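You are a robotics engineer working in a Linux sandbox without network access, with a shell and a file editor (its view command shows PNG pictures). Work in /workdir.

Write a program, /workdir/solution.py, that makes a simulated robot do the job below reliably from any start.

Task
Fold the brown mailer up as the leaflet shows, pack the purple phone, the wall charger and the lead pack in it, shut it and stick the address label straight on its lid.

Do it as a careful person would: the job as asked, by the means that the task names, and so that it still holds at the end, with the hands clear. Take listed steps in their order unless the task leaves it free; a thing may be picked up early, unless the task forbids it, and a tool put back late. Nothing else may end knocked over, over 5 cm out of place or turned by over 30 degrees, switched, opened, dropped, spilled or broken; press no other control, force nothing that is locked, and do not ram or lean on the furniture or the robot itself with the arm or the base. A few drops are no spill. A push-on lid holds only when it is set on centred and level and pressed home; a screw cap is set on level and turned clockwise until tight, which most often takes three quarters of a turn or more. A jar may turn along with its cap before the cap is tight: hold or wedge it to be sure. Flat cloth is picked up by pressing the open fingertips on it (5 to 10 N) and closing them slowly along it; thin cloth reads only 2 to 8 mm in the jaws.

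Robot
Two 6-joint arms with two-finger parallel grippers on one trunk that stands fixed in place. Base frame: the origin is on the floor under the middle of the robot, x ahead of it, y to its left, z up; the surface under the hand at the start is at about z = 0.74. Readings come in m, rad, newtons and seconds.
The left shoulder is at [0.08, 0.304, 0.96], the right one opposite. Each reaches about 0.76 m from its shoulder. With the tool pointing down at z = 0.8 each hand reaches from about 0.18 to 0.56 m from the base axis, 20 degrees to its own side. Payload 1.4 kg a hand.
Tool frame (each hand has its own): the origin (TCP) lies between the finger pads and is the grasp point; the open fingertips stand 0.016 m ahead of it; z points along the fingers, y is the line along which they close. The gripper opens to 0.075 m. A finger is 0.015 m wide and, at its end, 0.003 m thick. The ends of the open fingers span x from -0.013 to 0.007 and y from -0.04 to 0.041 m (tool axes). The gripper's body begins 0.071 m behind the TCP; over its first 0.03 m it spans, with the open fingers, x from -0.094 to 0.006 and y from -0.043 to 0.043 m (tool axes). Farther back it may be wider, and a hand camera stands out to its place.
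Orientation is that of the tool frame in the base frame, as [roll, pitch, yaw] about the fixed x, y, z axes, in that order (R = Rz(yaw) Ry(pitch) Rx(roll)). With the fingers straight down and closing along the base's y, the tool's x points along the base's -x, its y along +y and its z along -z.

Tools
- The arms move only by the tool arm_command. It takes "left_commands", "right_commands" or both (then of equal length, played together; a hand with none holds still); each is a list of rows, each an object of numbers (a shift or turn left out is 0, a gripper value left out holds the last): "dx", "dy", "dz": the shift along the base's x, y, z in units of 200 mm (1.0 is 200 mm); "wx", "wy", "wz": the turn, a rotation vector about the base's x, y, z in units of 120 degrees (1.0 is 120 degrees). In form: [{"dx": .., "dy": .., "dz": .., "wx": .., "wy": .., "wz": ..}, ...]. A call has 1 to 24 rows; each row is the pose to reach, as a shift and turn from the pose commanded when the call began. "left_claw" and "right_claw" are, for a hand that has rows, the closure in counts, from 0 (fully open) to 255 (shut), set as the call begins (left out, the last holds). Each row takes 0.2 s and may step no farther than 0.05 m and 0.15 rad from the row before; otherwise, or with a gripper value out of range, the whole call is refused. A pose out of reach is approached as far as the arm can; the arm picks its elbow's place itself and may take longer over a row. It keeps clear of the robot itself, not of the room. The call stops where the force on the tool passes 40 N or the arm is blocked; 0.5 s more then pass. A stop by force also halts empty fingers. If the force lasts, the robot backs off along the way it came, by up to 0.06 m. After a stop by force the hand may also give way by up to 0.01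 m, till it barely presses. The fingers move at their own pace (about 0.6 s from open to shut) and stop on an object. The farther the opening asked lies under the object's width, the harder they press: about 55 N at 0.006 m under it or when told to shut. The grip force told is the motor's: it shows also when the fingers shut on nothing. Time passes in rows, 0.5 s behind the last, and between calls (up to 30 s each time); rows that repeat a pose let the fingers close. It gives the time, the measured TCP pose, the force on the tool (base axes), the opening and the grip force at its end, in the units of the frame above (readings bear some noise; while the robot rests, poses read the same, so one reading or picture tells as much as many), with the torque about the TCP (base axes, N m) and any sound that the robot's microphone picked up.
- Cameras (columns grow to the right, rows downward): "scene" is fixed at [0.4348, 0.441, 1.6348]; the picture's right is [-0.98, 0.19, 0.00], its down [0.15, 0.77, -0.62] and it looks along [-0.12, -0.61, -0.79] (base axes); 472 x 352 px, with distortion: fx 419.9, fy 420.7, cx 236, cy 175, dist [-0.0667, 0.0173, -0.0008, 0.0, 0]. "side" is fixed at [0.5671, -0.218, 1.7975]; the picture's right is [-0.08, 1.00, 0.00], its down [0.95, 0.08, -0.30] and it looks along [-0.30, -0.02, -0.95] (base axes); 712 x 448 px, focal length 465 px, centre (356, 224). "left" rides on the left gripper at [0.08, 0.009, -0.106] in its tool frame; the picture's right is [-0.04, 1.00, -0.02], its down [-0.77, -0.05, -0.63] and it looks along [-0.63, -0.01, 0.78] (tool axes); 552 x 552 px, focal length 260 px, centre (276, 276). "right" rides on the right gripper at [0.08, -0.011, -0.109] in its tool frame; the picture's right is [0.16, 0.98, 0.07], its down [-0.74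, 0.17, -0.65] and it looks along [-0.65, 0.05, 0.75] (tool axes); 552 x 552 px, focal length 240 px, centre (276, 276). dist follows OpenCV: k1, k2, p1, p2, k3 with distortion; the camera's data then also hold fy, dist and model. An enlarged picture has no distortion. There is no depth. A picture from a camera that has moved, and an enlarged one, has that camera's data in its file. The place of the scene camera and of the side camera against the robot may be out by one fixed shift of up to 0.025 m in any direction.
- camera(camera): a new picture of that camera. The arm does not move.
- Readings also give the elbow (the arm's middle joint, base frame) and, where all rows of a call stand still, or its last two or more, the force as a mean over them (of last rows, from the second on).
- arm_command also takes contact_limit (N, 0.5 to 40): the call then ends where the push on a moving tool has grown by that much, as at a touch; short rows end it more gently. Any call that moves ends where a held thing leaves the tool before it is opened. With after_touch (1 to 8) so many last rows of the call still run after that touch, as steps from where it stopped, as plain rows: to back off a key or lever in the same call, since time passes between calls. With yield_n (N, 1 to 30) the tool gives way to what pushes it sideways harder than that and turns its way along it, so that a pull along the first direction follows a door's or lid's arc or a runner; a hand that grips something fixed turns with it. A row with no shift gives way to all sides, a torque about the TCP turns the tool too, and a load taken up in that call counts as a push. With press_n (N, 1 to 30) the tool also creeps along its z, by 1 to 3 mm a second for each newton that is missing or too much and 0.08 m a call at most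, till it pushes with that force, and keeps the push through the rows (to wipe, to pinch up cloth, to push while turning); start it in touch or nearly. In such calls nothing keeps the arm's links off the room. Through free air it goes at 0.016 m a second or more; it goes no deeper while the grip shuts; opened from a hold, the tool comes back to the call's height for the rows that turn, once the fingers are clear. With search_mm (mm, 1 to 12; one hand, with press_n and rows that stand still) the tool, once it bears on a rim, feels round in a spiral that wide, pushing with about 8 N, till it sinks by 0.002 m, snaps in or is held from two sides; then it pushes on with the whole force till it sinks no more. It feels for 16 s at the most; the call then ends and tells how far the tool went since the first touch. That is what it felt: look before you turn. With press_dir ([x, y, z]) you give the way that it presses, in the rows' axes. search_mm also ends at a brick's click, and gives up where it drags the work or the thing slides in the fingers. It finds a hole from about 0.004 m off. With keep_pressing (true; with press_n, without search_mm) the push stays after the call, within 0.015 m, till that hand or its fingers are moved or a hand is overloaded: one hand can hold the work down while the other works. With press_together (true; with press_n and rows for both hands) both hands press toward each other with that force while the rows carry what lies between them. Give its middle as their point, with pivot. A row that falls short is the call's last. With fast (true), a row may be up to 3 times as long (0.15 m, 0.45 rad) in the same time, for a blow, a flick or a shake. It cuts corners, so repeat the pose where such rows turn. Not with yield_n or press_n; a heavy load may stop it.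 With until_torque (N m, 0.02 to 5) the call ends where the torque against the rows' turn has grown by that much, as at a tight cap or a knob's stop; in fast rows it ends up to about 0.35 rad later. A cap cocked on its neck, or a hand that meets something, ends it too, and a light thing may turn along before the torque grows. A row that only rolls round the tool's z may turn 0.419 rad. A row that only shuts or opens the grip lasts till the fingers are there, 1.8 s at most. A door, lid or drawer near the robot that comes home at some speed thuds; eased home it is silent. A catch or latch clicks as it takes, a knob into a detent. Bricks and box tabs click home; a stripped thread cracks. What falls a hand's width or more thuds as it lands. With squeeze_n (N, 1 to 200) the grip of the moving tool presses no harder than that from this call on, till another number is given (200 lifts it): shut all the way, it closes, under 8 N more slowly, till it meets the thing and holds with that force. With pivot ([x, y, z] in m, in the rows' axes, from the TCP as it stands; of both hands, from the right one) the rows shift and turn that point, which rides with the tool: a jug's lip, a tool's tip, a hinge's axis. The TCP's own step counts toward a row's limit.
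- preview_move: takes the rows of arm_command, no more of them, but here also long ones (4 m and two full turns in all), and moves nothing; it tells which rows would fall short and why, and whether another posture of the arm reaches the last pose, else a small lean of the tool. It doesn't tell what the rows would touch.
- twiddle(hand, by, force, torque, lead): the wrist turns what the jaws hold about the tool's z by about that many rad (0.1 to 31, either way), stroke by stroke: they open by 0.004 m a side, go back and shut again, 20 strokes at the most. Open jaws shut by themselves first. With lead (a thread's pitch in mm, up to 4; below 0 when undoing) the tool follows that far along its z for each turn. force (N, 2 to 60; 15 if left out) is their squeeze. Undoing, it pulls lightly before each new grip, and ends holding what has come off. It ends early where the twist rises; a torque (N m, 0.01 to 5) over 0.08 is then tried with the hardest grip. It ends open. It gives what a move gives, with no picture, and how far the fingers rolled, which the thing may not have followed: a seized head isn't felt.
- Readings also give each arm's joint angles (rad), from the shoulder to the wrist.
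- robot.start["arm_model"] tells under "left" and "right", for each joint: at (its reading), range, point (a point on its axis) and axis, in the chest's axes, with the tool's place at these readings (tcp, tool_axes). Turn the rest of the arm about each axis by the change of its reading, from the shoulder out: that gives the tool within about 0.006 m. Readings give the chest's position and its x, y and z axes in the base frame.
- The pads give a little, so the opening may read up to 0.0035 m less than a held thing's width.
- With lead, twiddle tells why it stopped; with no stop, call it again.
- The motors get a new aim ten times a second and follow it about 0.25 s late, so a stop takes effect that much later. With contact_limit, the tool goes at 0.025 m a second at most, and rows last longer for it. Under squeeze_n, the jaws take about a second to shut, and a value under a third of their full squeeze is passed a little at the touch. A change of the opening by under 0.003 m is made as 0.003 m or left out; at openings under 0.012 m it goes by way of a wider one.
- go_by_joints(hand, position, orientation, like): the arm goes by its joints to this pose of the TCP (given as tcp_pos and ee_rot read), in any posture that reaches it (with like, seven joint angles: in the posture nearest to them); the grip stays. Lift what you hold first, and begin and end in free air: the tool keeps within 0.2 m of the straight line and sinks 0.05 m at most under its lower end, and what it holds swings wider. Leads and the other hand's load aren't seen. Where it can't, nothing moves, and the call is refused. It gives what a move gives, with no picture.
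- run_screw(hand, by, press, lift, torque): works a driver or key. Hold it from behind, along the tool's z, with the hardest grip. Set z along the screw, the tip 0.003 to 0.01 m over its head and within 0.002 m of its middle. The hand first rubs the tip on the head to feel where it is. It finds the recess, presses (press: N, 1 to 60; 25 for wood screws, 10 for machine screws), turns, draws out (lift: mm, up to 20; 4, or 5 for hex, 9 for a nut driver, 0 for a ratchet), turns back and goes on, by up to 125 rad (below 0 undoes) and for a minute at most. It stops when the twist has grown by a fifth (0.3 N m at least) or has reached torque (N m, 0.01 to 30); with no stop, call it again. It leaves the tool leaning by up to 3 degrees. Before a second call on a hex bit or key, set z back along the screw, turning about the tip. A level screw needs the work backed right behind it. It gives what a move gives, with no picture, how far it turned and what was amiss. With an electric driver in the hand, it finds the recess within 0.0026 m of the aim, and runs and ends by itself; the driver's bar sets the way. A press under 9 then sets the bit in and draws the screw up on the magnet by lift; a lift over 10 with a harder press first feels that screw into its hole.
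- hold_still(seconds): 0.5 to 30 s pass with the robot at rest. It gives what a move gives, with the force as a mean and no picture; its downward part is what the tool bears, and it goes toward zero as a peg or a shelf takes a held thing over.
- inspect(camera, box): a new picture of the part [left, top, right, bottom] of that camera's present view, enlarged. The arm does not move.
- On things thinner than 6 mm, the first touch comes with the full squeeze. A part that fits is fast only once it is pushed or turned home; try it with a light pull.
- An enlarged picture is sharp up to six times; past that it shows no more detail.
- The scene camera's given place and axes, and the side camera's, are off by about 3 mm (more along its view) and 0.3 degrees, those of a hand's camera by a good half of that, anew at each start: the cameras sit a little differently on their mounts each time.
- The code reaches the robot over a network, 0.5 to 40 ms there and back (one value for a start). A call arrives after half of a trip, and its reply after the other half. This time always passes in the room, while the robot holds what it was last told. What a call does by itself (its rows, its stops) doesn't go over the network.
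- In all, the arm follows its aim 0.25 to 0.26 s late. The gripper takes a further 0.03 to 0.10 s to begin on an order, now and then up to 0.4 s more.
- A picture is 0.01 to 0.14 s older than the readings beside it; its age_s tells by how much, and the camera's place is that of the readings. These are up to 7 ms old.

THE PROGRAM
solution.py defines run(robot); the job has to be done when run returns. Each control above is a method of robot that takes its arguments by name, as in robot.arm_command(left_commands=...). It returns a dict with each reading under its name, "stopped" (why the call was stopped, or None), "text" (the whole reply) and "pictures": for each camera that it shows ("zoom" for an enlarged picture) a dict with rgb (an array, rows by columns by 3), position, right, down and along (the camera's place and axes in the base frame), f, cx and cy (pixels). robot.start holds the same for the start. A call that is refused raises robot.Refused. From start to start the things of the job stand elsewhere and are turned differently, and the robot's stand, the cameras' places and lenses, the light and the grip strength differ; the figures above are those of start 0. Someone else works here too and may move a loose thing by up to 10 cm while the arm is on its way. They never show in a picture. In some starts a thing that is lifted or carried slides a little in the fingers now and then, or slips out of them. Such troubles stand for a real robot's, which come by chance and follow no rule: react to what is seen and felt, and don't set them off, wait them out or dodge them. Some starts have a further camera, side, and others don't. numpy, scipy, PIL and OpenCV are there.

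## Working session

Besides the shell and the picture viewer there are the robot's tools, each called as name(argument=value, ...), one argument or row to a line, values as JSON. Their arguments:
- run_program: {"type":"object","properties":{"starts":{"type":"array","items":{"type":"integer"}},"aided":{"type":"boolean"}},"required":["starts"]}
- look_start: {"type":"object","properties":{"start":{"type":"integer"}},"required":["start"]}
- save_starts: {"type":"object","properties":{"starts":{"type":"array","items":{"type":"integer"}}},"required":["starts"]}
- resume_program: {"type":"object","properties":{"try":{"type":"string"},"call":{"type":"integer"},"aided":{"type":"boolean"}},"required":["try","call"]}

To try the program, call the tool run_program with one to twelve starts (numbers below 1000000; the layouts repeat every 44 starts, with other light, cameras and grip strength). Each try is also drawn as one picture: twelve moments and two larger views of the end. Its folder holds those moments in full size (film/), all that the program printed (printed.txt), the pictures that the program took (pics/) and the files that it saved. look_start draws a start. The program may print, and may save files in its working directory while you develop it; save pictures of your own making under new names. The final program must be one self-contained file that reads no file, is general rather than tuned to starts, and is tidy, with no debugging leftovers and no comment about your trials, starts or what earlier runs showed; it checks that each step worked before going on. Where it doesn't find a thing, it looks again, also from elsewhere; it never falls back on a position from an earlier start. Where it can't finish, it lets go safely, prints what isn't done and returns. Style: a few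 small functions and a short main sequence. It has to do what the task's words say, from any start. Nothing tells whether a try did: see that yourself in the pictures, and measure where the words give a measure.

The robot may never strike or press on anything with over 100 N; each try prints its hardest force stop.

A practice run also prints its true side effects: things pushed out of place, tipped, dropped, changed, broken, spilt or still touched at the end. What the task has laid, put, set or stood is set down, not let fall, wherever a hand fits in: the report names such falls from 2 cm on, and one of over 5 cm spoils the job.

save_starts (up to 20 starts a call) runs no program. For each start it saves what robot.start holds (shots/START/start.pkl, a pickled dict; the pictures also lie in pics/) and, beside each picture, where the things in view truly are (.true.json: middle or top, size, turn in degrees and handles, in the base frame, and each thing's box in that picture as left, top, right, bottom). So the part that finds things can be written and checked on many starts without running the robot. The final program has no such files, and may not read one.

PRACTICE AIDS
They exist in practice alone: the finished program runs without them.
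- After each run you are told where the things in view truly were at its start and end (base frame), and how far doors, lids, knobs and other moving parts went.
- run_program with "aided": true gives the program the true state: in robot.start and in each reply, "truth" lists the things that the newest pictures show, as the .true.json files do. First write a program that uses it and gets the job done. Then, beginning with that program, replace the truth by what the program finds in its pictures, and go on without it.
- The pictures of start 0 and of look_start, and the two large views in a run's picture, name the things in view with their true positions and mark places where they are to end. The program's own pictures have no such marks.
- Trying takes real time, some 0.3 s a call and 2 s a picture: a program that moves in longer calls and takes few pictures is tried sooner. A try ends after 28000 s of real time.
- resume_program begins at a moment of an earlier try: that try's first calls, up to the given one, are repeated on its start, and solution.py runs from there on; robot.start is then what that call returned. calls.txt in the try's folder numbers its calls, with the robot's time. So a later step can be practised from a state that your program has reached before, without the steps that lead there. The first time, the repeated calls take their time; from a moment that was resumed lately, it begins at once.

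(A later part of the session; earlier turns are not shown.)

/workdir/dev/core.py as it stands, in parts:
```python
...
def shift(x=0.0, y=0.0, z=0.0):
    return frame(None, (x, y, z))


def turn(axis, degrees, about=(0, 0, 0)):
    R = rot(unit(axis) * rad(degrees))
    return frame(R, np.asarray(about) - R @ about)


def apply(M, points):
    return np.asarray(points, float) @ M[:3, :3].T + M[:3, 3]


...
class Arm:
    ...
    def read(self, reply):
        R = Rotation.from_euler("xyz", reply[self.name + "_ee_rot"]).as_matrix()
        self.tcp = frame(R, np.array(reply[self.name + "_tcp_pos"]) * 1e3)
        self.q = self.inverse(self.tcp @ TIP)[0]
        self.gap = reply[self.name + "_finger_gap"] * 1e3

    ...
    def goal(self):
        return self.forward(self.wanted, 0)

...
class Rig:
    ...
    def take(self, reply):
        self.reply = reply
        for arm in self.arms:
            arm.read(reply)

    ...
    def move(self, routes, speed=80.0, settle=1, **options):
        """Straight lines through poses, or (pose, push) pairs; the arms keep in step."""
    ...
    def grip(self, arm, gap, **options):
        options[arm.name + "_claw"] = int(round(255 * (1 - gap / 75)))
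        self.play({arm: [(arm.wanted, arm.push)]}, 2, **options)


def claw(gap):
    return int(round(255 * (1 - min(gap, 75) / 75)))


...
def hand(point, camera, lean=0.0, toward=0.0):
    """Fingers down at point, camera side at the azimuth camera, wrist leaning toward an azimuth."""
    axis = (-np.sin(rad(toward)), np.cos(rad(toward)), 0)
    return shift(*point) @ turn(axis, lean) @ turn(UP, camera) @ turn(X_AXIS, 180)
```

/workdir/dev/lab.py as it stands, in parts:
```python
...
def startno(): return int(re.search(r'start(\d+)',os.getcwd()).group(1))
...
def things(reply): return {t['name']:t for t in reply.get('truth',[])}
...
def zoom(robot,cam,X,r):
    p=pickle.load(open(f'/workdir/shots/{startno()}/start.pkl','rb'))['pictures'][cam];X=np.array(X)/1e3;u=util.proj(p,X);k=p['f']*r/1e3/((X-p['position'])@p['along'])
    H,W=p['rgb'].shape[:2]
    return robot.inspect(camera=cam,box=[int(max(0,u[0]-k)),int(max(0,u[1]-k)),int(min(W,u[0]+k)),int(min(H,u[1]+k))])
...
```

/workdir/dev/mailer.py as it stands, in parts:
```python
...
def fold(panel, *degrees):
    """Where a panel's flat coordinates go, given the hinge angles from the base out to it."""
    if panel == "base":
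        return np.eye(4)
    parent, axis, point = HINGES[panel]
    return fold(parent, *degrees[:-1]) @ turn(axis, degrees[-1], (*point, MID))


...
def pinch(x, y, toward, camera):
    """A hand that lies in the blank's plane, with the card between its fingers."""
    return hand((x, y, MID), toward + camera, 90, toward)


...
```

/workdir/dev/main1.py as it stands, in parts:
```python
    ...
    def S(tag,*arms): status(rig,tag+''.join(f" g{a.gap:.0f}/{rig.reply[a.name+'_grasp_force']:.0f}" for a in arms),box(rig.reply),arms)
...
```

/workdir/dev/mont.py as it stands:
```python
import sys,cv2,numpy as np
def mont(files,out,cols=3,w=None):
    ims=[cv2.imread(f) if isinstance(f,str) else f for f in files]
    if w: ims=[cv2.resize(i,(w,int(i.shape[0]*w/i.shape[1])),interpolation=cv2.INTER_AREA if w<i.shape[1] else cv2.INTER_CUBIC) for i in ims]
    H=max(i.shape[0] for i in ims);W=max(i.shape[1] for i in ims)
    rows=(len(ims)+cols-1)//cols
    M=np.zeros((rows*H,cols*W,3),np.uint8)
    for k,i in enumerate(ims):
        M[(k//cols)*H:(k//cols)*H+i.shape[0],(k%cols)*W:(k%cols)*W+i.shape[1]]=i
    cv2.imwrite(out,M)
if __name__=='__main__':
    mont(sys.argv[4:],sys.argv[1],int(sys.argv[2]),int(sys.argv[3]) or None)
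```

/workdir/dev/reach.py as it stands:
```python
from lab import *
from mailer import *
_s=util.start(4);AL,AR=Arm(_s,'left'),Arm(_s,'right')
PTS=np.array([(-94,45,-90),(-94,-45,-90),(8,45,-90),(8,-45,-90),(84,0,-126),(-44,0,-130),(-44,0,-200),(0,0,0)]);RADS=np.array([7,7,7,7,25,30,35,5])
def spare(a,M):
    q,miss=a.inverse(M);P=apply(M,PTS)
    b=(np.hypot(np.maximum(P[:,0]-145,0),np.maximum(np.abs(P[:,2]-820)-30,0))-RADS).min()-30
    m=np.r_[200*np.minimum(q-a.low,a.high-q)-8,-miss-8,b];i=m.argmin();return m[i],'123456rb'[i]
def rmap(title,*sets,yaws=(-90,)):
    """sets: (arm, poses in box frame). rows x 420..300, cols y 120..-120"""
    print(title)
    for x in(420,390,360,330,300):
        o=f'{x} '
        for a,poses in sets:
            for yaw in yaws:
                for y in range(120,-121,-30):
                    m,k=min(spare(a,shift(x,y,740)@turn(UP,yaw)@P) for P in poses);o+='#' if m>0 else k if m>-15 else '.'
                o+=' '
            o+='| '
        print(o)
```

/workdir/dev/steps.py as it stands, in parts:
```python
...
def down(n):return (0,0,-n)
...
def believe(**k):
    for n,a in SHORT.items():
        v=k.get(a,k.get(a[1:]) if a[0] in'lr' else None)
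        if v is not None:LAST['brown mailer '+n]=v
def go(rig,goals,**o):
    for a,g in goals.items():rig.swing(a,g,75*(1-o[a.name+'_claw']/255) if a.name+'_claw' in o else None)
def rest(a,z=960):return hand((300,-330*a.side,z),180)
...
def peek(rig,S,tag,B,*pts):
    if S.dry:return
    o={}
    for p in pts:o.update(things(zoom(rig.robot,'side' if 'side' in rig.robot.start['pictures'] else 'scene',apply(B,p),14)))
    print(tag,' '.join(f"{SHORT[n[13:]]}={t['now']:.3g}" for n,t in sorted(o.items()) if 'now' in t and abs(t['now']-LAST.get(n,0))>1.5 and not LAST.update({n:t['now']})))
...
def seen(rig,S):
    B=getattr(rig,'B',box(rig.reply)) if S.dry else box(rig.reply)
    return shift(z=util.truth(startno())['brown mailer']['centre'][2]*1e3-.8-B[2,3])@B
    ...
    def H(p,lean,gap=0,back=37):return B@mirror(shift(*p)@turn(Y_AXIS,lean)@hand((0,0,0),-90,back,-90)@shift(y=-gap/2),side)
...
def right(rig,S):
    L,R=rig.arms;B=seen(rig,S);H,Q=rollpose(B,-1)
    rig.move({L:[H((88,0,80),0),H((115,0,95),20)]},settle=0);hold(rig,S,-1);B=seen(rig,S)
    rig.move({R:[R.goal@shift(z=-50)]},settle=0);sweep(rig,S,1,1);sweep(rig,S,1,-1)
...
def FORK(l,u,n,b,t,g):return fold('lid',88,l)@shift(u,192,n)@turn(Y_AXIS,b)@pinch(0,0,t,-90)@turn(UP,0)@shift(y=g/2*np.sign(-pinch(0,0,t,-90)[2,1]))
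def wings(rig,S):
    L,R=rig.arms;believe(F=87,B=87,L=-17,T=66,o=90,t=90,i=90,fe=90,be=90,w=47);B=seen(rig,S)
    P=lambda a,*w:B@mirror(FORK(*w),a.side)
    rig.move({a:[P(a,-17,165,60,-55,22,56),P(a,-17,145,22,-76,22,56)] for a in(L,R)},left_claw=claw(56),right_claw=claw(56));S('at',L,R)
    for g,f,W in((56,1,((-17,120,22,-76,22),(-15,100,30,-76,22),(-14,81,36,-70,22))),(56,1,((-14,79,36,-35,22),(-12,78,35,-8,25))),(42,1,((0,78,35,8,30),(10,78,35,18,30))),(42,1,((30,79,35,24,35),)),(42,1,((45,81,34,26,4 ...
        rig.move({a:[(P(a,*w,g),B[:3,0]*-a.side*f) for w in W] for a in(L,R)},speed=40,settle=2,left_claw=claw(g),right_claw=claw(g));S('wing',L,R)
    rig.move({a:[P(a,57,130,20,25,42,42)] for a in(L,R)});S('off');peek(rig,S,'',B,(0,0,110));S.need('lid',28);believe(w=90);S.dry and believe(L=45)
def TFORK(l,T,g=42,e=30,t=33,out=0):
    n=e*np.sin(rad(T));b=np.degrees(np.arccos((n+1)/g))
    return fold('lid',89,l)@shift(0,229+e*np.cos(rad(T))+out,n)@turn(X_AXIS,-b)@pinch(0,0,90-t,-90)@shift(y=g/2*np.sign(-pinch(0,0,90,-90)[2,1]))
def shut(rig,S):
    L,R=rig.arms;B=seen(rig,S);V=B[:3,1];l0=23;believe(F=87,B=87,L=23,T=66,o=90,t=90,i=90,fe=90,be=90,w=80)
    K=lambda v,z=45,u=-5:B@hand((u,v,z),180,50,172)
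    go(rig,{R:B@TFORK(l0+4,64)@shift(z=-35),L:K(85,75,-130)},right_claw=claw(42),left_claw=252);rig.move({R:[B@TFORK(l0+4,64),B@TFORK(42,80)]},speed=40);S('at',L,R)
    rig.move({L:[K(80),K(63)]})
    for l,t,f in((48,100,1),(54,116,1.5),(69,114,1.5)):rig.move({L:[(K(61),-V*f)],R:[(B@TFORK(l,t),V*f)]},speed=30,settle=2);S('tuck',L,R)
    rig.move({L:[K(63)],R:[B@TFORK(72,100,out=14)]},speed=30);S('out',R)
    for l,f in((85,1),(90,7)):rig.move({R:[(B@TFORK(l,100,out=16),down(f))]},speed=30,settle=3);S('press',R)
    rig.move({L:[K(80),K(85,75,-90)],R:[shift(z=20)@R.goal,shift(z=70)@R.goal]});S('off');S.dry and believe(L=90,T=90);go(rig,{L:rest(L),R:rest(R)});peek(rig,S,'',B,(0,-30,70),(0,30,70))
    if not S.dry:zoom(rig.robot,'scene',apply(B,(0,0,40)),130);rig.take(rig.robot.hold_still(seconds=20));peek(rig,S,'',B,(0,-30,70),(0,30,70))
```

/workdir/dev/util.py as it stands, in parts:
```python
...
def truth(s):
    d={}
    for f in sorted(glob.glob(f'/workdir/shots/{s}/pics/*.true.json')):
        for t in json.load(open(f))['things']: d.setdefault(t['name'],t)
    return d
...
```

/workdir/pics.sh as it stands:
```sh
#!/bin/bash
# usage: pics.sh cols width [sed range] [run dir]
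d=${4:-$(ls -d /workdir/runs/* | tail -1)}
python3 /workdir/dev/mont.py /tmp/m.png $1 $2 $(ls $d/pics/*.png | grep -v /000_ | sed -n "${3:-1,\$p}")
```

resume_program(
  try="066_start4",
  call=201,
  aided=true,
)

```text
start 4: the program ran to its end; ended at 499 s after 22 calls; force stops 0; side effects: mailer lid is still touched; mailer flap is still touched; picture: runs/067_start4/film.png
truly, at the start (base frame, m): brown mailer middle [0.408, -0.012, 0.743], turned -110.0 degrees; purple phone middle [0.622, 0.203, 0.75], turned -127.0 degrees; brown mailer inside top [0.412, -0.013, 0.744], turned -110.0 degrees; wall charger middle [0.33, 0.228, 0.75], turned -94.0 degrees; lead pack middle [0.555, 0.292, 0.75], turned -172.0 degrees; address label middle [0.488, -0.35, 0.817], turned -110.0 degrees; blue phone plug middle [0.396, -0.473, 0.746], turned -95.0 degrees; blue usb plug middle [0.391, -0.528, 0.747], turned -95.0 degrees; blue lead middle [0.286, -0.491, 0.744]; black banana plug middle [0.388, -0.586, 0.748], turned -95.0 degrees; black lead middle [0.275, -0.604, 0.744]; black banana plug middle [0.383, -0.642, 0.748], turned -95.0 degrees; label feeder middle [0.526, -0.364, 0.78], turned -110.0 degrees; red banana plug middle [0.378, -0.701, 0.748], turned -95.0 degrees; brown mailer right inner wall middle [0.344, -0.189, 0.743], turned to 0.0 degrees (shut 90.0, open 0.0); brown mailer right wall top middle [0.355, -0.158, 0.743], turned to 0.0 degrees (shut 90.0, open 0.0)
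truly, at the end (base frame, m): brown mailer middle [0.329, -0.341, 0.814], turned 180.0 degrees; purple phone middle [0.302, -0.31, 0.799], turned 84.0 degrees; brown mailer inside top [0.328, -0.343, 0.817], turned 180.0 degrees; wall charger middle [0.279, -0.286, 0.817], turned 0.0 degrees; lead pack middle [0.279, -0.301, 0.808], turned 0.0 degrees; address label middle [0.488, -0.35, 0.817], turned -110.0 degrees; brown mailer tuck flap middle [0.301, -0.333, 0.986], turned to 134.0 degrees (shut 90.0, open 0.0); brown mailer lid middle [0.306, -0.354, 0.952], turned to -30.6 degrees (shut 90.0, open 0.0); brown mailer right lid wing middle [0.215, -0.332, 0.938], turned to 65.6 degrees (shut 90.0, open 0.0); brown mailer left lid wing middle [0.401, -0.335, 0.968], turned to 55.7 degrees (shut 90.0, open 0.0); brown mailer back wall middle [0.319, -0.37, 0.871], turned to 86.8 degrees (shut 90.0, open 0.0); brown mailer right wall top middle [0.233, -0.305, 0.85], turned to 96.8 degrees (shut 90.0, open 0.0); brown mailer left wall top middle [0.408, -0.306, 0.879], turned to 88.6 degrees (shut 90.0, open 0.0); brown mailer right back ear middle [0.234, -0.35, 0.843], turned to 89.5 degrees (shut 90.0, open 0.0); brown mailer right inner wall middle [0.24, -0.323, 0.825], turned to 83.5 degrees (shut 90.0, open 0.0); brown mailer left inner wall middle [0.41, -0.323, 0.853], turned to 90.7 degrees (shut 90.0, open 0.0)
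truly, parts that move: brown mailer right inner wall turns from 90 (shut) to 0 (open) degrees: 0 at the start, 0 to 92.4 on the way, 83.5 at the end; brown mailer right wall top turns from 90 (shut) to 0 (open) degrees: 0 at the start, 0 to 97 on the way, 96.8 at the end; brown mailer right lid wing turns from 90 (shut) to 0 (open) degrees: 47.1 at the start, 47.1 to 120.6 on the way, 65.6 at the end; brown mailer left lid wing turns from 90 (shut) to 0 (open) degrees: 47.8 at the start, 47.8 to 101 on the way, 55.7 at the end; brown mailer left wall top turns from 90 (shut) to 0 (open) degrees: 88.7 at the start, 88.6 to 88.7 on the way, 88.6 at the end; brown mailer tuck flap turns from 90 (shut) to 0 (open) degrees: 66.6 at the start, 65.4 to 150.3 on the way, 134 at the end; brown mailer right back ear turns from 90 (shut) to 0 (open) degrees: 89.5 at the start, 89.5 to 89.5 on the way, 89.5 at the end; brown mailer right outer wall turns from 90 (shut) to 0 (open) degrees: 89.6 at the start, 89.6 to 89.6 on the way, 89.6 at the end
```

```bash
cd /workdir; ./last
```

```text
## /workdir/runs/067_start4
resumed 066_start4 202 0.33
#206 at g0/41 g42/1: [352, -2, 743] -93 B=91.2 lw=82.1 rw=81.8 rt=87.9 T=105 |l [-127.6 98.7 76.8] f[-0.9 0.1 1. ] |r [-0. 0.7 139.8] f[-0.8 0.1 -2.9]
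#208 tuck g0/42 g42/0: [352, -2, 743] -93 T=126 |l [-6.3 74.3 40. ] f[-0.5 -0.7 0.9] |r [-3.5 5.6 125.1] f[-0. 0.3 -1.4]
#209 tuck g0/42 g42/1: [352, -2, 743] -93 T=137 |l [-4.4 72.8 40.4] f[-0.8 -0.9 0.9] |r [-4.6 11.5 113.5] f[-0.1 0.6 -1.4]
#210 tuck g0/41 g42/1: [348, -2, 743] -92 F=89.7 T=135 |l [-3.6 75.9 40.4] f[-0.7 -0.7 1.1] |r [-5.9 15.5 101.4] f[-0.4 0. -2.8]
#211 out g42/3: [325, 1, 746] -92 t3 ri=92.3 |r [-6.2 11.6 101.2] f[-1.2 0.4 -4. ]
#212 press g42/3: [319, 0, 743] -92 lw=88 L=45.1 ri=83.4 rw=87.9 rt=97 |r [-7.6 7. 79.4] f[-2.6 3.1 -7.6]
#213 press g43/7: [319, 0, 744] -92 t1 B=89.1 L=54.9 |r [-7.8 5.7 69.7] f[-4.1 5.4 -15.7]
STOP stopped in row 6 (right hand): the held thing left the tool; the commanded pose is now the
#215 off: [306, -8, 754] -87 t11 B=90.9 lw=81.3 L=22 rw=80.6 T=142
TIGHT right -1 [ -6. 168.]
 B=86.8 lw=55.7 L=-30.1 rw=65.6 T=134
 
```

```bash
cd /workdir
./py <<'E'
s=open('dev/steps.py').read();o=open('dev/steps_063.py').read()
s=s[:s.index('def wings(')]+o[o.index('def wings('):o.index('def shut(')]+'''def flap(rig,S):
    L,R=rig.arms;believe(F=87,B=87,L=-17,T=51,o=90,t=90,i=90,fe=90,be=90,w=87);B=seen(rig,S)
    Q=lambda l,k,t=50:B@fold('tuck',89,l,k)@pinch(35,262,t,-90)
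    go(rig,{R:Q(-17,51)@shift(z=-50),L:B@hand((-150,85,75),180,50,172)},right_claw=claw(50));rig.move({R:[Q(-17,51)]});rig.grip(R,0);S('pinch',R)
    rig.move({R:[(Q(-17,105),down(3))]},settle=10);S('twist',R)
    rig.move({R:[(Q(l,k),down(3)) for l,k in((0,80),(20,60),(33,52),(45,45))]},settle=10);S('carry',R)
    rig.move({R:[Q(33,52),Q(24,55)]});rig.grip(R,30);rig.move({R:[R.goal@shift(z=-45)]});S('off');believe(L=24,T=55)
'''+s[s.index('def TFORK'):]
s=s.replace("l0=23;believe(F=87,B=87,L=23,T=66,o=90,t=90,i=90,fe=90,be=90,w=80)","l0=22")
s=s.replace("B@TFORK(42,80)]},speed=40)","(B@TFORK(42,80),down(1.5))]},speed=40)")
s=s.replace("    rig.move({L:[K(80),K(63)]})","    B=seen(rig,S);rig.move({L:[K(80),K(63)]})")
s=s.replace("rig.move({L:[K(63)],R:[B@TFORK(72","S.dry or zoom(rig.robot,'scene',apply(B,(0,0,60)),130);rig.robot.camera(camera='right');rig.move({L:[K(63)],R:[B@TFORK(72")
open('dev/steps.py','w').write(s)
E
./steps flap,shut 063_start4:202
```

```text
start 4 t 495.6
  REACH right (11, 191) -24 [ 42.  35. 152. -95.  91. -90.]
  REACH right (11, 192) -126 [  63.   51.  164. -124.  113.  -91.]
  BEAM right (11, 192) 0 motor
  REACH right (11, 193) -93 [  61.   43.  165. -115.  110.  -89.]
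  BEAM right (11, 193) 1 motor
  TIGHT right (11, 200, 14) -15 [25. 16.]
```

```bash
cd /workdir; ./py <<E
from clear import *
from steps import TFORK
Q=lambda l,k,t:fold('tuck',89,l,k)@pinch(45,262,t,-90)
f=lambda H,yaw=-90:'%d%s'%spare(AR,shift(380,0,740)@turn(UP,yaw)@H)
for t in(0,10,20,35,50):print(t,[f(Q(l,k,t)) for l,k in((-17,20),(-30,105),(-17,100),(10,55),(25,50),(40,48))])
for t in(20,35,50,65):print('fork',t,[f(TFORK(l,55,g,30,t)) for g in(32,42) for l in(-17,0,15,30,55,70)])
E
```

```text
0 ['205', '114', '-34', '-64', '-464', '-994']
10 ['395', '314', '-24', '434', '-264', '-1204']
20 ['705', '354', '-74', '573', '-174', '-1404']
35 ['83r', '424', '-114', '503', '24', '-1494']
50 ['51r', '574', '-24', '603', '263', '-1244']
fork 20 ['-162r', '-91r', '-384', '49r', '107b', '60b', '-186r', '-127r', '-754', '-114', '116r', '89b']
fork 35 ['-129r', '-574', '17r', '92r', '105b', '61b', '-1624', '-1024', '-524', '44r', '129b', '88b']
fork 50 ['-87r', '-254', '63r', '137r', '102b', '62b', '-1454', '-744', '20r', '91r', '122b', '89b']
fork 65 ['-27r', '49r', '745', '985', '943', '563', '-934', '15r', '545', '755', '116b', '863']
```

```bash
cd /workdir; ./py <<'E'
s=open('dev/steps.py').read()
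s=s.replace("Q(-17,105)","Q(-30,105)").replace("((0,80),(20,60),(33,52),(45,45))","((-15,80),(5,58),(25,50))").replace("Q(33,52),Q(24,55)","Q(10,55)").replace("L=24,T=55","L=10,T=55").replace("l0=22","l0=9").replace("e=30,t=33","e=30,t=55")
s=s.replace("(B@TFORK(42,80),down(1.5))]","(B@TFORK(25,70),down(1.5)),(B@TFORK(42,80),down(1.5))]")
open('dev/steps.py','w').write(s)
E
./steps flap,shut 063_start4:202
```

```text
start 4 t 493.2
  TIGHT right (11, 200, 14) -1 [26.  4.]
```

resume_program(
  try="063_start4",
  call=201,
  aided=true,
)

```text
start 4: the program ran to its end; ended at 515 s after 31 calls; force stops 0; side effects: none; picture: runs/068_start4/film.png
truly, at the start (base frame, m): brown mailer middle [0.408, -0.012, 0.743], turned -110.0 degrees; purple phone middle [0.622, 0.203, 0.75], turned -127.0 degrees; brown mailer inside top [0.412, -0.013, 0.744], turned -110.0 degrees; wall charger middle [0.33, 0.228, 0.75], turned -94.0 degrees; lead pack middle [0.555, 0.292, 0.75], turned -172.0 degrees; address label middle [0.488, -0.35, 0.817], turned -110.0 degrees; blue phone plug middle [0.396, -0.473, 0.746], turned -95.0 degrees; blue usb plug middle [0.391, -0.528, 0.747], turned -95.0 degrees; blue lead middle [0.286, -0.491, 0.744]; black banana plug middle [0.388, -0.586, 0.748], turned -95.0 degrees; black lead middle [0.275, -0.604, 0.744]; black banana plug middle [0.383, -0.642, 0.748], turned -95.0 degrees; label feeder middle [0.526, -0.364, 0.78], turned -110.0 degrees; red banana plug middle [0.378, -0.701, 0.748], turned -95.0 degrees; brown mailer right inner wall middle [0.344, -0.189, 0.743], turned to 0.0 degrees (shut 90.0, open 0.0); brown mailer right wall top middle [0.355, -0.158, 0.743], turned to 0.0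 degrees (shut 90.0, open 0.0)
truly, at the end (base frame, m): brown mailer middle [0.367, 0.001, 0.743], turned -94.0 degrees; purple phone middle [0.369, 0.002, 0.752], turned 178.0 degrees; brown mailer inside top [0.371, 0.001, 0.744], turned -94.0 degrees; wall charger middle [0.37, 0.001, 0.783], turned 87.0 degrees; lead pack middle [0.368, -0.001, 0.767], turned 87.0 degrees; address label middle [0.488, -0.35, 0.817], turned -110.0 degrees; blue lead middle [0.286, -0.491, 0.744]; blue phone plug middle [0.396, -0.473, 0.746], turned -95.0 degrees; label feeder middle [0.526, -0.364, 0.78], turned -110.0 degrees; brown mailer right wall top middle [0.361, -0.087, 0.805], turned to 87.8 degrees (shut 90.0, open 0.0); brown mailer left wall top middle [0.373, 0.09, 0.805], turned to 88.6 degrees (shut 90.0, open 0.0); brown mailer right lid wing middle [0.357, -0.082, 0.79], turned to 88.2 degrees (shut 90.0, open 0.0); brown mailer left lid wing middle [0.368, 0.084, 0.79], turned to 88.9 degrees (shut 90.0, open 0.0); blue usb plug middle [0.391, -0.528, 0.747], turned -95.0 degrees; brown mailer right outer wall middle [0.361, -0.09, 0.774], turned to 89.6 degrees (shut 90.0, open 0.0); brown mailer right front ear middle [0.33, -0.085, 0.772], turned to 89.5 degrees (shut 90.0, open 0.0)
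truly, parts that move: brown mailer right inner wall turns from 90 (shut) to 0 (open) degrees: 0 at the start, 0 to 92.3 on the way, 92.3 at the end; brown mailer right wall top turns from 90 (shut) to 0 (open) degrees: 0 at the start, 0 to 87.8 on the way, 87.8 at the end; brown mailer left lid wing turns from 90 (shut) to 0 (open) degrees: 87.2 at the start, 87.1 to 88.9 on the way, 88.9 at the end; brown mailer right lid wing turns from 90 (shut) to 0 (open) degrees: 87.3 at the start, 87.2 to 88.2 on the way, 88.2 at the end; brown mailer left wall top turns from 90 (shut) to 0 (open) degrees: 88.7 at the start, 88.6 to 88.7 on the way, 88.6 at the end; brown mailer right outer wall turns from 90 (shut) to 0 (open) degrees: 89.6 at the start, 89.6 to 89.6 on the way, 89.6 at the end; brown mailer left outer wall turns from 90 (shut) to 0 (open) degrees: 89.6 at the start, 89.6 to 89.6 on the way, 89.6 at the end; brown mailer lid turns from 90 (shut) to 0 (open) degrees: -17.1 at the start, -32.9 to 80.6 on the way, 80.6 at the end
```

```bash
cd /workdir; ./last
```

```text
## /workdir/runs/068_start4
resumed 063_start4 202 0.33
#206 pinch g1/58: [377, 0, 743] -91 B=89.2 rt=87.8 |r [34.1 71.3 195.8] f[0. -0.1 -0. ]
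#207 twist g1/58: [374, 0, 743] -91 L=-32.9 T=107 |r [33.7 81.9 162.3] f[1.2 -1.9 -1.9]
#208 carry g1/58: [372, 1, 743] -91 L=18.2 T=55.2 |r [34.3 -17.6 173.9] f[-0.5 1. -3.6]
#211 off: [372, -1, 743] -92 B=91.1 L=2.7 T=60.6
#215 at g0/42 g42/0: [372, -1, 743] -92 F=89.7 L=45.6 ri=92.3 T=75.1 |l [-131.2 86. 75.5] f[-0.3 -0.1 0.5] |r [1.1 -28.3 126. ] f[1.3 0.5 0.4]
#217 tuck g0/42 g42/1: [372, -1, 743] -92 T=103 |l [-6.8 60.6 44.1] f[-0.5 -1.2 0.4] |r [-0. -19.8 117.7] f[-0.9 1.5 -1.1]
#218 tuck g0/42 g42/1: [372, -1, 743] -92 L=48.9 T=119 |l [-6.9 60.4 43.7] f[-0.6 -1.7 0.5] |r [-1.5 -14.6 107.7] f[-1.6 2. -2.2]
#219 tuck g0/42 g42/1: [372, -1, 743] -92 L=62.9 |l [-6.8 60.2 43.5] f[-0.6 -1.8 0.6] |r [-2.3 -23.6 87.3] f[-1. 2.3 -1.8]
#222 out g42/1: [360, 0, 743] -91 T=110 |r [-2.8 -31.3 88.8] f[0.8 -0.4 -0.4]
#223 press g42/0: [361, 1, 743] -91 lw=88.8 L=76.2 T=102 |r [-4.7 -40. 69.4] f[-0.7 1.4 -3. ]
#224 press g41/0: [368, 2, 743] -94 |r [-4.3 -43.9 67.5] f[-0.4 1. -9.1]
#225 off: [367, 1, 743] -94 L=80.6 T=98
 
 
```

```bash
cd /workdir
cat >> dev/steps.py <<'E'
def press(rig,S):
    L,R=rig.arms;believe(F=87,B=87,L=80,T=98,o=90,t=90,i=90,fe=90,be=90,w=88);B=seen(rig,S)
    D=lambda z:B@hand((0,-40,z),-120,15,-25)
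    go(rig,{R:D(110)},right_claw=252)
    for f in(3,10):rig.move({R:[D(85),(D(63),down(f))]},speed=40,settle=3);S('press',R);rig.move({R:[D(100)]});S('off')
    go(rig,{R:rest(R)});peek(rig,S,'',B,(0,0,64),(0,-54,64))
    if not S.dry:zoom(rig.robot,'scene',apply(B,(0,0,40)),130);rig.take(rig.robot.hold_still(seconds=30));peek(rig,S,'',B,(0,0,64),(0,-54,64));zoom(rig.robot,'scene',(488,-350,817),80);zoom(rig.robot,'side',(488,-350,817),80)
E
./steps press 068_start4:228; tail -7 runs/068_start4/calls.txt
```

```text
226 493.9 s arm_command
227 493.9 s inspect
228 493.9 s inspect
229 494.0 s inspect
230 514.5 s hold_still
231 514.5 s inspect
232 514.5 s inspectTraceback (most recent call last):
  File "/workdir/dev/dry.py", line 45, in <module>
    d,c=arg.split(':');r.start=[v[2] for v in lab.pickle.load(open(f'/workdir/runs/{d}/state.pkl','rb')).values() if v[0]==int(c)][0]
                               ~~~~~~~~~~~~~~~~~~~~~~~~~~~~~~~~~~~~~~~~~~~~~~~~~~~~~~~~~~~~~~~~~~~~~~~~~~~~~~~~~~~~~~~~~~~~~~~~~~~^^^
IndexError: list index out of range
```

```bash
cd /workdir; ./steps press 068_start4:227
```

```text
start 4 t 509.3
```

resume_program(
  try="068_start4",
  call=226,
  aided=true,
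)

```text
start 4: the program ran to its end; ended at 540 s after 14 calls; force stops 0; side effects: none; picture: runs/069_start4/film.png
truly, at the start (base frame, m): brown mailer middle [0.408, -0.012, 0.743], turned -110.0 degrees; purple phone middle [0.622, 0.203, 0.75], turned -127.0 degrees; brown mailer inside top [0.412, -0.013, 0.744], turned -110.0 degrees; wall charger middle [0.33, 0.228, 0.75], turned -94.0 degrees; lead pack middle [0.555, 0.292, 0.75], turned -172.0 degrees; address label middle [0.488, -0.35, 0.817], turned -110.0 degrees; blue phone plug middle [0.396, -0.473, 0.746], turned -95.0 degrees; blue usb plug middle [0.391, -0.528, 0.747], turned -95.0 degrees; blue lead middle [0.286, -0.491, 0.744]; black banana plug middle [0.388, -0.586, 0.748], turned -95.0 degrees; black lead middle [0.275, -0.604, 0.744]; black banana plug middle [0.383, -0.642, 0.748], turned -95.0 degrees; label feeder middle [0.526, -0.364, 0.78], turned -110.0 degrees; red banana plug middle [0.378, -0.701, 0.748], turned -95.0 degrees; brown mailer right inner wall middle [0.344, -0.189, 0.743], turned to 0.0 degrees (shut 90.0, open 0.0); brown mailer right wall top middle [0.355, -0.158, 0.743], turned to 0.0 degrees (shut 90.0, open 0.0)
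truly, at the end (base frame, m): brown mailer middle [0.367, 0.001, 0.743], turned -94.0 degrees; purple phone middle [0.369, 0.002, 0.752], turned 178.0 degrees; brown mailer inside top [0.371, 0.001, 0.744], turned -94.0 degrees; wall charger middle [0.37, 0.0, 0.783], turned 87.0 degrees; lead pack middle [0.368, -0.001, 0.767], turned 87.0 degrees; address label middle [0.488, -0.35, 0.817], turned -110.0 degrees; blue lead middle [0.286, -0.491, 0.744]; blue phone plug middle [0.396, -0.473, 0.746], turned -95.0 degrees; brown mailer right wall top middle [0.361, -0.088, 0.805], turned to 87.8 degrees (shut 90.0, open 0.0); label feeder middle [0.526, -0.364, 0.78], turned -110.0 degrees; brown mailer left wall top middle [0.372, 0.09, 0.805], turned to 88.6 degrees (shut 90.0, open 0.0); blue usb plug middle [0.391, -0.528, 0.747], turned -95.0 degrees; brown mailer right outer wall middle [0.361, -0.09, 0.774], turned to 89.6 degrees (shut 90.0, open 0.0); brown mailer right front ear middle [0.329, -0.085, 0.773], turned to 89.5 degrees (shut 90.0, open 0.0); brown mailer left outer wall middle [0.373, 0.092, 0.774], turned to 89.6 degrees (shut 90.0, open 0.0); brown mailer right lid wing middle [0.361, -0.082, 0.78], turned to 88.3 degrees (shut 90.0, open 0.0)
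truly, parts that move: brown mailer right inner wall turns from 90 (shut) to 0 (open) degrees: 0 at the start, 0 to 92.3 on the way, 92.3 at the end; brown mailer right wall top turns from 90 (shut) to 0 (open) degrees: 0 at the start, 0 to 87.8 on the way, 87.8 at the end; brown mailer left lid wing turns from 90 (shut) to 0 (open) degrees: 87.2 at the start, 87.1 to 89.1 on the way, 89.1 at the end; brown mailer right lid wing turns from 90 (shut) to 0 (open) degrees: 87.3 at the start, 87.2 to 88.3 on the way, 88.3 at the end; brown mailer left wall top turns from 90 (shut) to 0 (open) degrees: 88.7 at the start, 88.6 to 88.7 on the way, 88.6 at the end; brown mailer right outer wall turns from 90 (shut) to 0 (open) degrees: 89.6 at the start, 89.6 to 89.6 on the way, 89.6 at the end; brown mailer left outer wall turns from 90 (shut) to 0 (open) degrees: 89.6 at the start, 89.6 to 89.6 on the way, 89.6 at the end; brown mailer lid turns from 90 (shut) to 0 (open) degrees: -17.1 at the start, -32.9 to 91 on the way, 91 at the end
```

```bash
cd /workdir; ./last; ./pics.sh 3 500 '3p;6,7p'
```

```text
## /workdir/runs/069_start4
resumed 068_start4 227 0.18
#229 press g0/43: [367, 1, 743] -94 F=89.2 L=90.1 ri=92.3 rt=87.8 T=89.5 |r [3.3 -43.1 59.6] f[0.1 -0. -1.9]
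#230 off: [367, 1, 743] -94 
#231 press g0/43: [367, 1, 743] -94 B=91.2 |r [13.3 -48.5 56.6] f[-1.3 0.5 -7.2]
#232 off: [367, 1, 743] -94 
 
 
```

View /tmp/m.png

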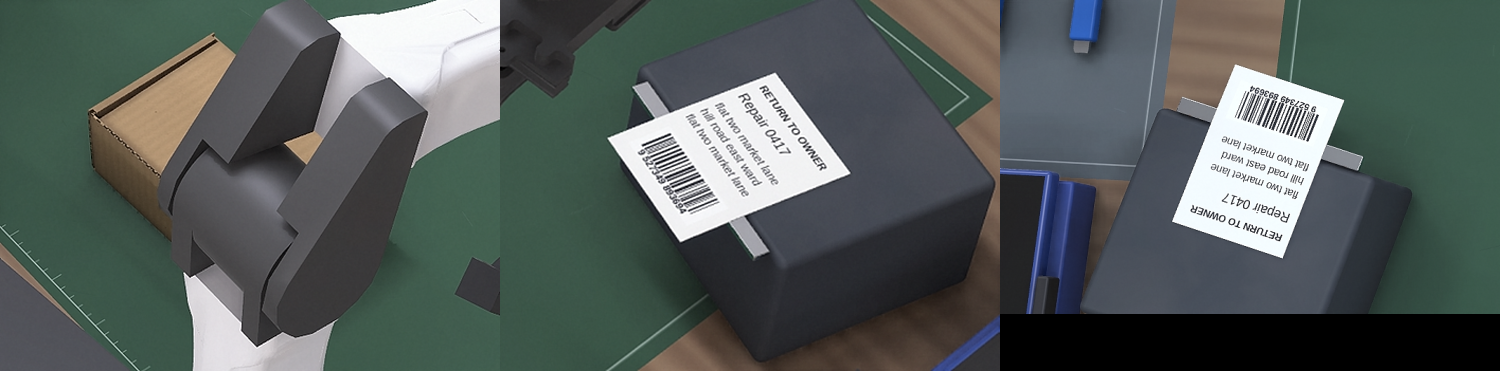

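```bash
cd /workdir
./py <<E
from clear import *
def grab(t,d,el,cam):
    F=shift(*np.array(t['centre'])*1e3)@turn(UP,t['yaw'])
    return F@hand((0,-28,0),-90+d+cam,90-el,-90+d)
for s in range(44):
    T=util.truth(s)
    if 'address label' not in T:print(s,'none');continue
    t=T['address label'];o=[]
    for el in(15,30,45,60):
        ok=[d for d in range(-90,91,15) if max(spare(AR,grab(t,d,el,c))[0] for c in(90,-90))>0]
        o.append(min(ok,key=abs) if ok else None)
    print(s,[round(x*1e3) for x in t['centre'][:2]],round(t['yaw']),o,end=' | ' if s%2==0 else '\n')
E
```

```text
0 [164, -503] -114 [None, None, None, None] | 1 [469, -295] -100 [-15, 0, 0, 0]
2 [372, -549] -76 [-90, 0, 0, 0] | 3 [411, -442] -115 [-30, 0, 0, 0]
4 [488, -350] -110 [-15, 0, 0, 0] | 5 [502, -301] -116 [0, 0, 0, 0]
6 [483, -389] -126 [0, 0, 0, 0] | 7 [582, -344] -99 [0, 0, 0, 0]
8 [443, -209] -110 [0, 0, 0, 0] | 9 [462, -362] -66 [0, 0, 0, 0]
10 [380, -252] -74 [30, 15, 0, 0] | 11 [444, -294] -117 [0, 0, 0, 0]
12 [398, -501] -98 [30, 0, 0, 0] | 13 [239, -412] -72 [None, None, 60, 60]
14 [484, -478] -77 [0, 0, 0, 0] | 15 [402, -292] -98 [-30, 0, 0, 0]
16 [555, -362] -76 [0, 0, 0, 0] | 17 [620, -244] -120 [0, 0, 0, 0]
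18 [524, -438] -47 [0, 0, 0, 0] | 19 [480, -188] -82 [-15, 0, 0, 0]
20 [502, -392] -106 [-15, 0, 0, 0] | 21 [418, -315] -73 [15, 0, 0, 0]
22 [599, -267] -59 [0, 0, 0, 0] | 23 [463, -464] -122 [-15, 0, 0, 0]
24 [376, -429] -112 [-30, -15, 0, 0] | 25 [400, -265] -104 [-15, 0, 0, 0]
26 [472, -366] -116 [-15, 0, 0, 0] | 27 [407, -380] -112 [-30, 0, 0, 0]
28 [556, -518] -89 [0, 0, 0, 0] | 29 [493, -390] -111 [-15, 0, 0, 0]
30 [402, -199] -60 [15, 0, 0, 0] | 31 [359, -382] -125 [-30, 0, 0, 0]
32 [506, -242] -111 [0, 0, 0, 0] | 33 [474, -376] -75 [0, 0, 0, 0]
34 [454, -225] -114 [0, 0, 0, 0] | 35 [603, -317] -115 [0, 0, 0, 0]
36 [505, -342] -60 [0, 0, 0, 0] | 37 [566, -338] -122 [0, 0, 0, 0]
38 [576, -266] -114 [0, 0, 0, 0] | 39 [343, -262] -101 [-60, -60, 0, 0]
40 [510, -400] -110 [-15, 0, 0, 0] | 41 [557, -226] -75 [0, 0, 0, 0]
42 [364, -298] -116 [-30, 0, 0, 0] | 43 [425, -372] -122 [-15, 0, 0, 0]/workdir/dev/core.py:134: RuntimeWarning: invalid value encountered in arccos
  elbow = np.arccos((span ** 2 - 264 ** 2 - 252.3 ** 2) / (2 * 264 * 252.3))
```

```bash
cd /workdir; cat >> dev/steps.py <<'E'
def lab_(rig,S,X,cam='scene'):
    if S.dry:return
    t=things(zoom(rig.robot,cam,X,75)).get('address label');print('   label',t and [np.array(t['centre'])*1e3,t['yaw'],t.get('tilt')],rig.right.gap)
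def label(rig,S,el=35):
    L,R=rig.arms;believe(F=87,B=87,L=90,T=90,o=90,t=90,i=90,fe=90,be=90,w=88);B=seen(rig,S);t=util.truth(startno())['address label']
    F=shift(*np.array(t['centre'])*1e3)@turn(UP,t['yaw']);H=lambda v,z,e=el,u=0:hand((u,v,z),180,90-e,-90)
    go(rig,{R:F@H(-75,15)},right_claw=claw(28));rig.robot.camera(camera='right')
    rig.move({R:[F@H(-55,2),F@H(-30,2)]},speed=40,settle=2);lab_(rig,S,F[:3,3]);rig.grip(R,0);lab_(rig,S,F[:3,3])
    rig.move({R:[F@H(-30,50),F@H(-50,90)]},speed=40,settle=2);lab_(rig,S,apply(F,(0,-20,70)));rig.robot.camera(camera='right')
    go(rig,{R:B@H(-30,135,30,30)});rig.move({R:[B@H(-30,95,30,30)]},speed=40);lab_(rig,S,apply(B,(30,0,70)),'side');rig.robot.camera(camera='right')
E
./steps label 069_start4:233; tail -9 runs/069_start4/calls.txt | head -3
```

```text
start 4 t 531.5
  REACH right (11, 223, 14) -73 [ 64.   8. 144.  -4. 142. 139.]
  TIGHT right (11, 223, 14) -13 [ 158. -102.]
  BEAM right (11, 223, 14) 16 rail
  REACH right (11, 223) -73 [ 64.  10. 144.  -6. 142. 139.]
232 509.5 s arm_command
233 509.5 s inspect
234 509.6 s inspect
```

resume_program(
  try="069_start4",
  call=232,
  aided=true,
)

```text
start 4: the program ran to its end; ended at 522 s after 9 calls; force stops 0; side effects: return label is still touched; picture: runs/070_start4/film.png
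truly, at the start (base frame, m): brown mailer middle [0.408, -0.012, 0.743], turned -110.0 degrees; purple phone middle [0.622, 0.203, 0.75], turned -127.0 degrees; brown mailer inside top [0.412, -0.013, 0.744], turned -110.0 degrees; wall charger middle [0.33, 0.228, 0.75], turned -94.0 degrees; lead pack middle [0.555, 0.292, 0.75], turned -172.0 degrees; address label middle [0.488, -0.35, 0.817], turned -110.0 degrees; blue phone plug middle [0.396, -0.473, 0.746], turned -95.0 degrees; blue usb plug middle [0.391, -0.528, 0.747], turned -95.0 degrees; blue lead middle [0.286, -0.491, 0.744]; black banana plug middle [0.388, -0.586, 0.748], turned -95.0 degrees; black lead middle [0.275, -0.604, 0.744]; black banana plug middle [0.383, -0.642, 0.748], turned -95.0 degrees; label feeder middle [0.526, -0.364, 0.78], turned -110.0 degrees; red banana plug middle [0.378, -0.701, 0.748], turned -95.0 degrees; brown mailer right inner wall middle [0.344, -0.189, 0.743], turned to 0.0 degrees (shut 90.0, open 0.0); brown mailer right wall top middle [0.355, -0.158, 0.743], turned to 0.0 degrees (shut 90.0, open 0.0)
truly, at the end (base frame, m): brown mailer middle [0.367, 0.001, 0.743], turned -94.0 degrees; address label middle [0.464, -0.341, 0.885], turned -110.0 degrees; label feeder middle [0.526, -0.364, 0.78], turned -110.0 degrees; blue phone plug middle [0.396, -0.473, 0.746], turned -95.0 degrees; blue usb plug middle [0.391, -0.528, 0.747], turned -95.0 degrees; brown mailer right wall top middle [0.361, -0.088, 0.805], turned to 87.8 degrees (shut 90.0, open 0.0); blue lead middle [0.286, -0.491, 0.744]; brown mailer right inner wall middle [0.361, -0.085, 0.775], turned to 92.3 degrees (shut 90.0, open 0.0); brown mailer left wall top middle [0.372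, 0.09, 0.805], turned to 88.6 degrees (shut 90.0, open 0.0); black banana plug middle [0.388, -0.586, 0.748], turned -95.0 degrees; brown mailer left outer wall middle [0.373, 0.092, 0.774], turned to 89.6 degrees (shut 90.0, open 0.0); brown mailer left lid wing middle [0.372, 0.084, 0.78], turned to 89.1 degrees (shut 90.0, open 0.0); brown mailer left inner wall middle [0.372, 0.087, 0.775], turned to 90.7 degrees (shut 90.0, open 0.0); brown mailer lid middle [0.366, 0.001, 0.803], turned to 91.0 degrees (shut 90.0, open 0.0); brown mailer back wall middle [0.422, -0.003, 0.774], turned to 91.2 degrees (shut 90.0, open 0.0); black banana plug middle [0.383, -0.642, 0.748], turned -95.0 degrees
truly, parts that move: brown mailer right inner wall turns from 90 (shut) to 0 (open) degrees: 0 at the start, 0 to 92.3 on the way, 92.3 at the end; brown mailer right wall top turns from 90 (shut) to 0 (open) degrees: 0 at the start, 0 to 87.8 on the way, 87.8 at the end; brown mailer left wall top turns from 90 (shut) to 0 (open) degrees: 88.6 at the start, 88.6 to 88.6 on the way, 88.6 at the end; brown mailer right lid wing turns from 90 (shut) to 0 (open) degrees: 88.2 at the start, 88.2 to 88.3 on the way, 88.3 at the end; brown mailer left lid wing turns from 90 (shut) to 0 (open) degrees: 88.9 at the start, 88.9 to 89.1 on the way, 89.1 at the end; brown mailer right outer wall turns from 90 (shut) to 0 (open) degrees: 89.6 at the start, 89.6 to 89.6 on the way, 89.6 at the end; brown mailer right front ear turns from 90 (shut) to 0 (open) degrees: 89.5 at the start, 89.5 to 89.5 on the way, 89.5 at the end; brown mailer left outer wall turns from 90 (shut) to 0 (open) degrees: 89.6 at the start, 89.6 to 89.6 on the way, 89.6 at the end
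```

```bash
cd /workdir; ./last; ./pics.sh 4 380
```

```text
## /workdir/runs/070_start4
resumed 069_start4 233 0.06
   label [array([ 488., -350.,  817.]), -110.0, 0] 27.900000000000002
   label [array([ 491., -351.,  825.]), -110.0, 0] 0.3
   label [array([ 464., -341.,  885.]), -110.0, 42] 0.3
ERR right misses by 73 at [ 64.   8. 144.  -4. 142. 139.]
```

View /tmp/m.png

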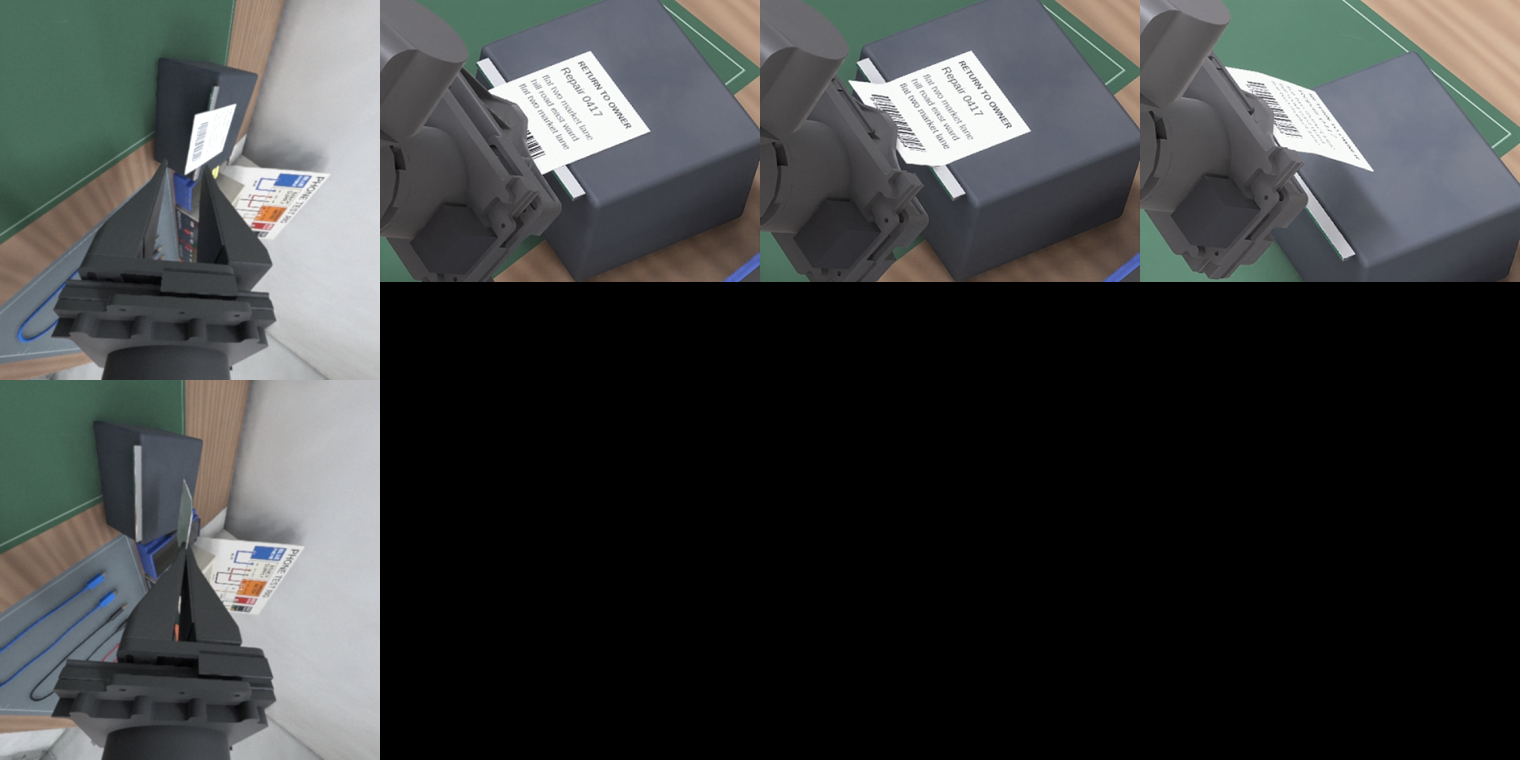

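```bash
cd /workdir; ./py <<'E'
s=open('dev/steps.py').read()
s=s[:s.index('def label(')]+'''def label(rig,S,el=35):
    L,R=rig.arms;believe(F=87,B=87,L=90,T=90,o=90,t=90,i=90,fe=90,be=90,w=88);B=seen(rig,S);t=util.truth(startno())['address label']
    F=shift(*np.array(t['centre'])*1e3)@turn(UP,t['yaw']);H=lambda v,z,e=el,u=0:hand((u,v,z),0,90-e,-90);X=apply(B,(30,0,70))
    go(rig,{R:F@H(-75,15)},right_claw=claw(28))
    rig.move({R:[F@H(-55,2),F@H(-30,2)]},speed=40,settle=2);rig.grip(R,0)
    rig.move({R:[F@H(-30,50),F@H(-50,90)]},speed=40,settle=2)
    go(rig,{R:B@H(-15,140,32,30)});rig.move({R:[B@H(-15,105,32,30)]},speed=40);lab_(rig,S,X,'side')
    rig.move({R:[B@H(-24,90,28,30),B@H(-29,76,25,30)]},speed=40);lab_(rig,S,X,'side');rig.robot.camera(camera='right')
    D=lambda u,v,z=63:B@hand((u,v,z),200,35,165)
    go(rig,{L:D(10,25,100)},left_claw=252);rig.move({L:[D(30,25,72),(D(30,25),down(5))]},speed=40,settle=4);S('hold',L)
    rig.grip(R,12);rig.move({R:[B@H(-60,76,25,30)]},speed=30);lab_(rig,S,X,'side');rig.robot.camera(camera='right');S('out',R)
    rig.move({R:[B@H(-60,110,40,120)]})
    rig.move({L:[(D(30,-38),down(5))]},speed=40);S('wiped',L);rig.move({L:[D(30,-38,100)]});go(rig,{L:rest(L),R:rest(R)});lab_(rig,S,X,'side');lab_(rig,S,X)
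'''
open('dev/steps.py','w').write(s)
E
./steps label 069_start4:233
```

```text
start 4 t 551.9
  BEAM right (11, 224) 21 motor
  BEAM right (11, 227) 21 motor
  BEAM right (11, 228) 29 motor
```

```bash
cd /workdir; sed -i 's/H(-24,90,28,30),B@H(-29,76,25,30)/H(-24,90,30,30),B@H(-29,76,30,30)/; s/H(-60,76,25,30)/H(-60,80,30,30)/' dev/steps.py; ./steps label 069_start4:233
```

```text
start 4 t 551.7
```

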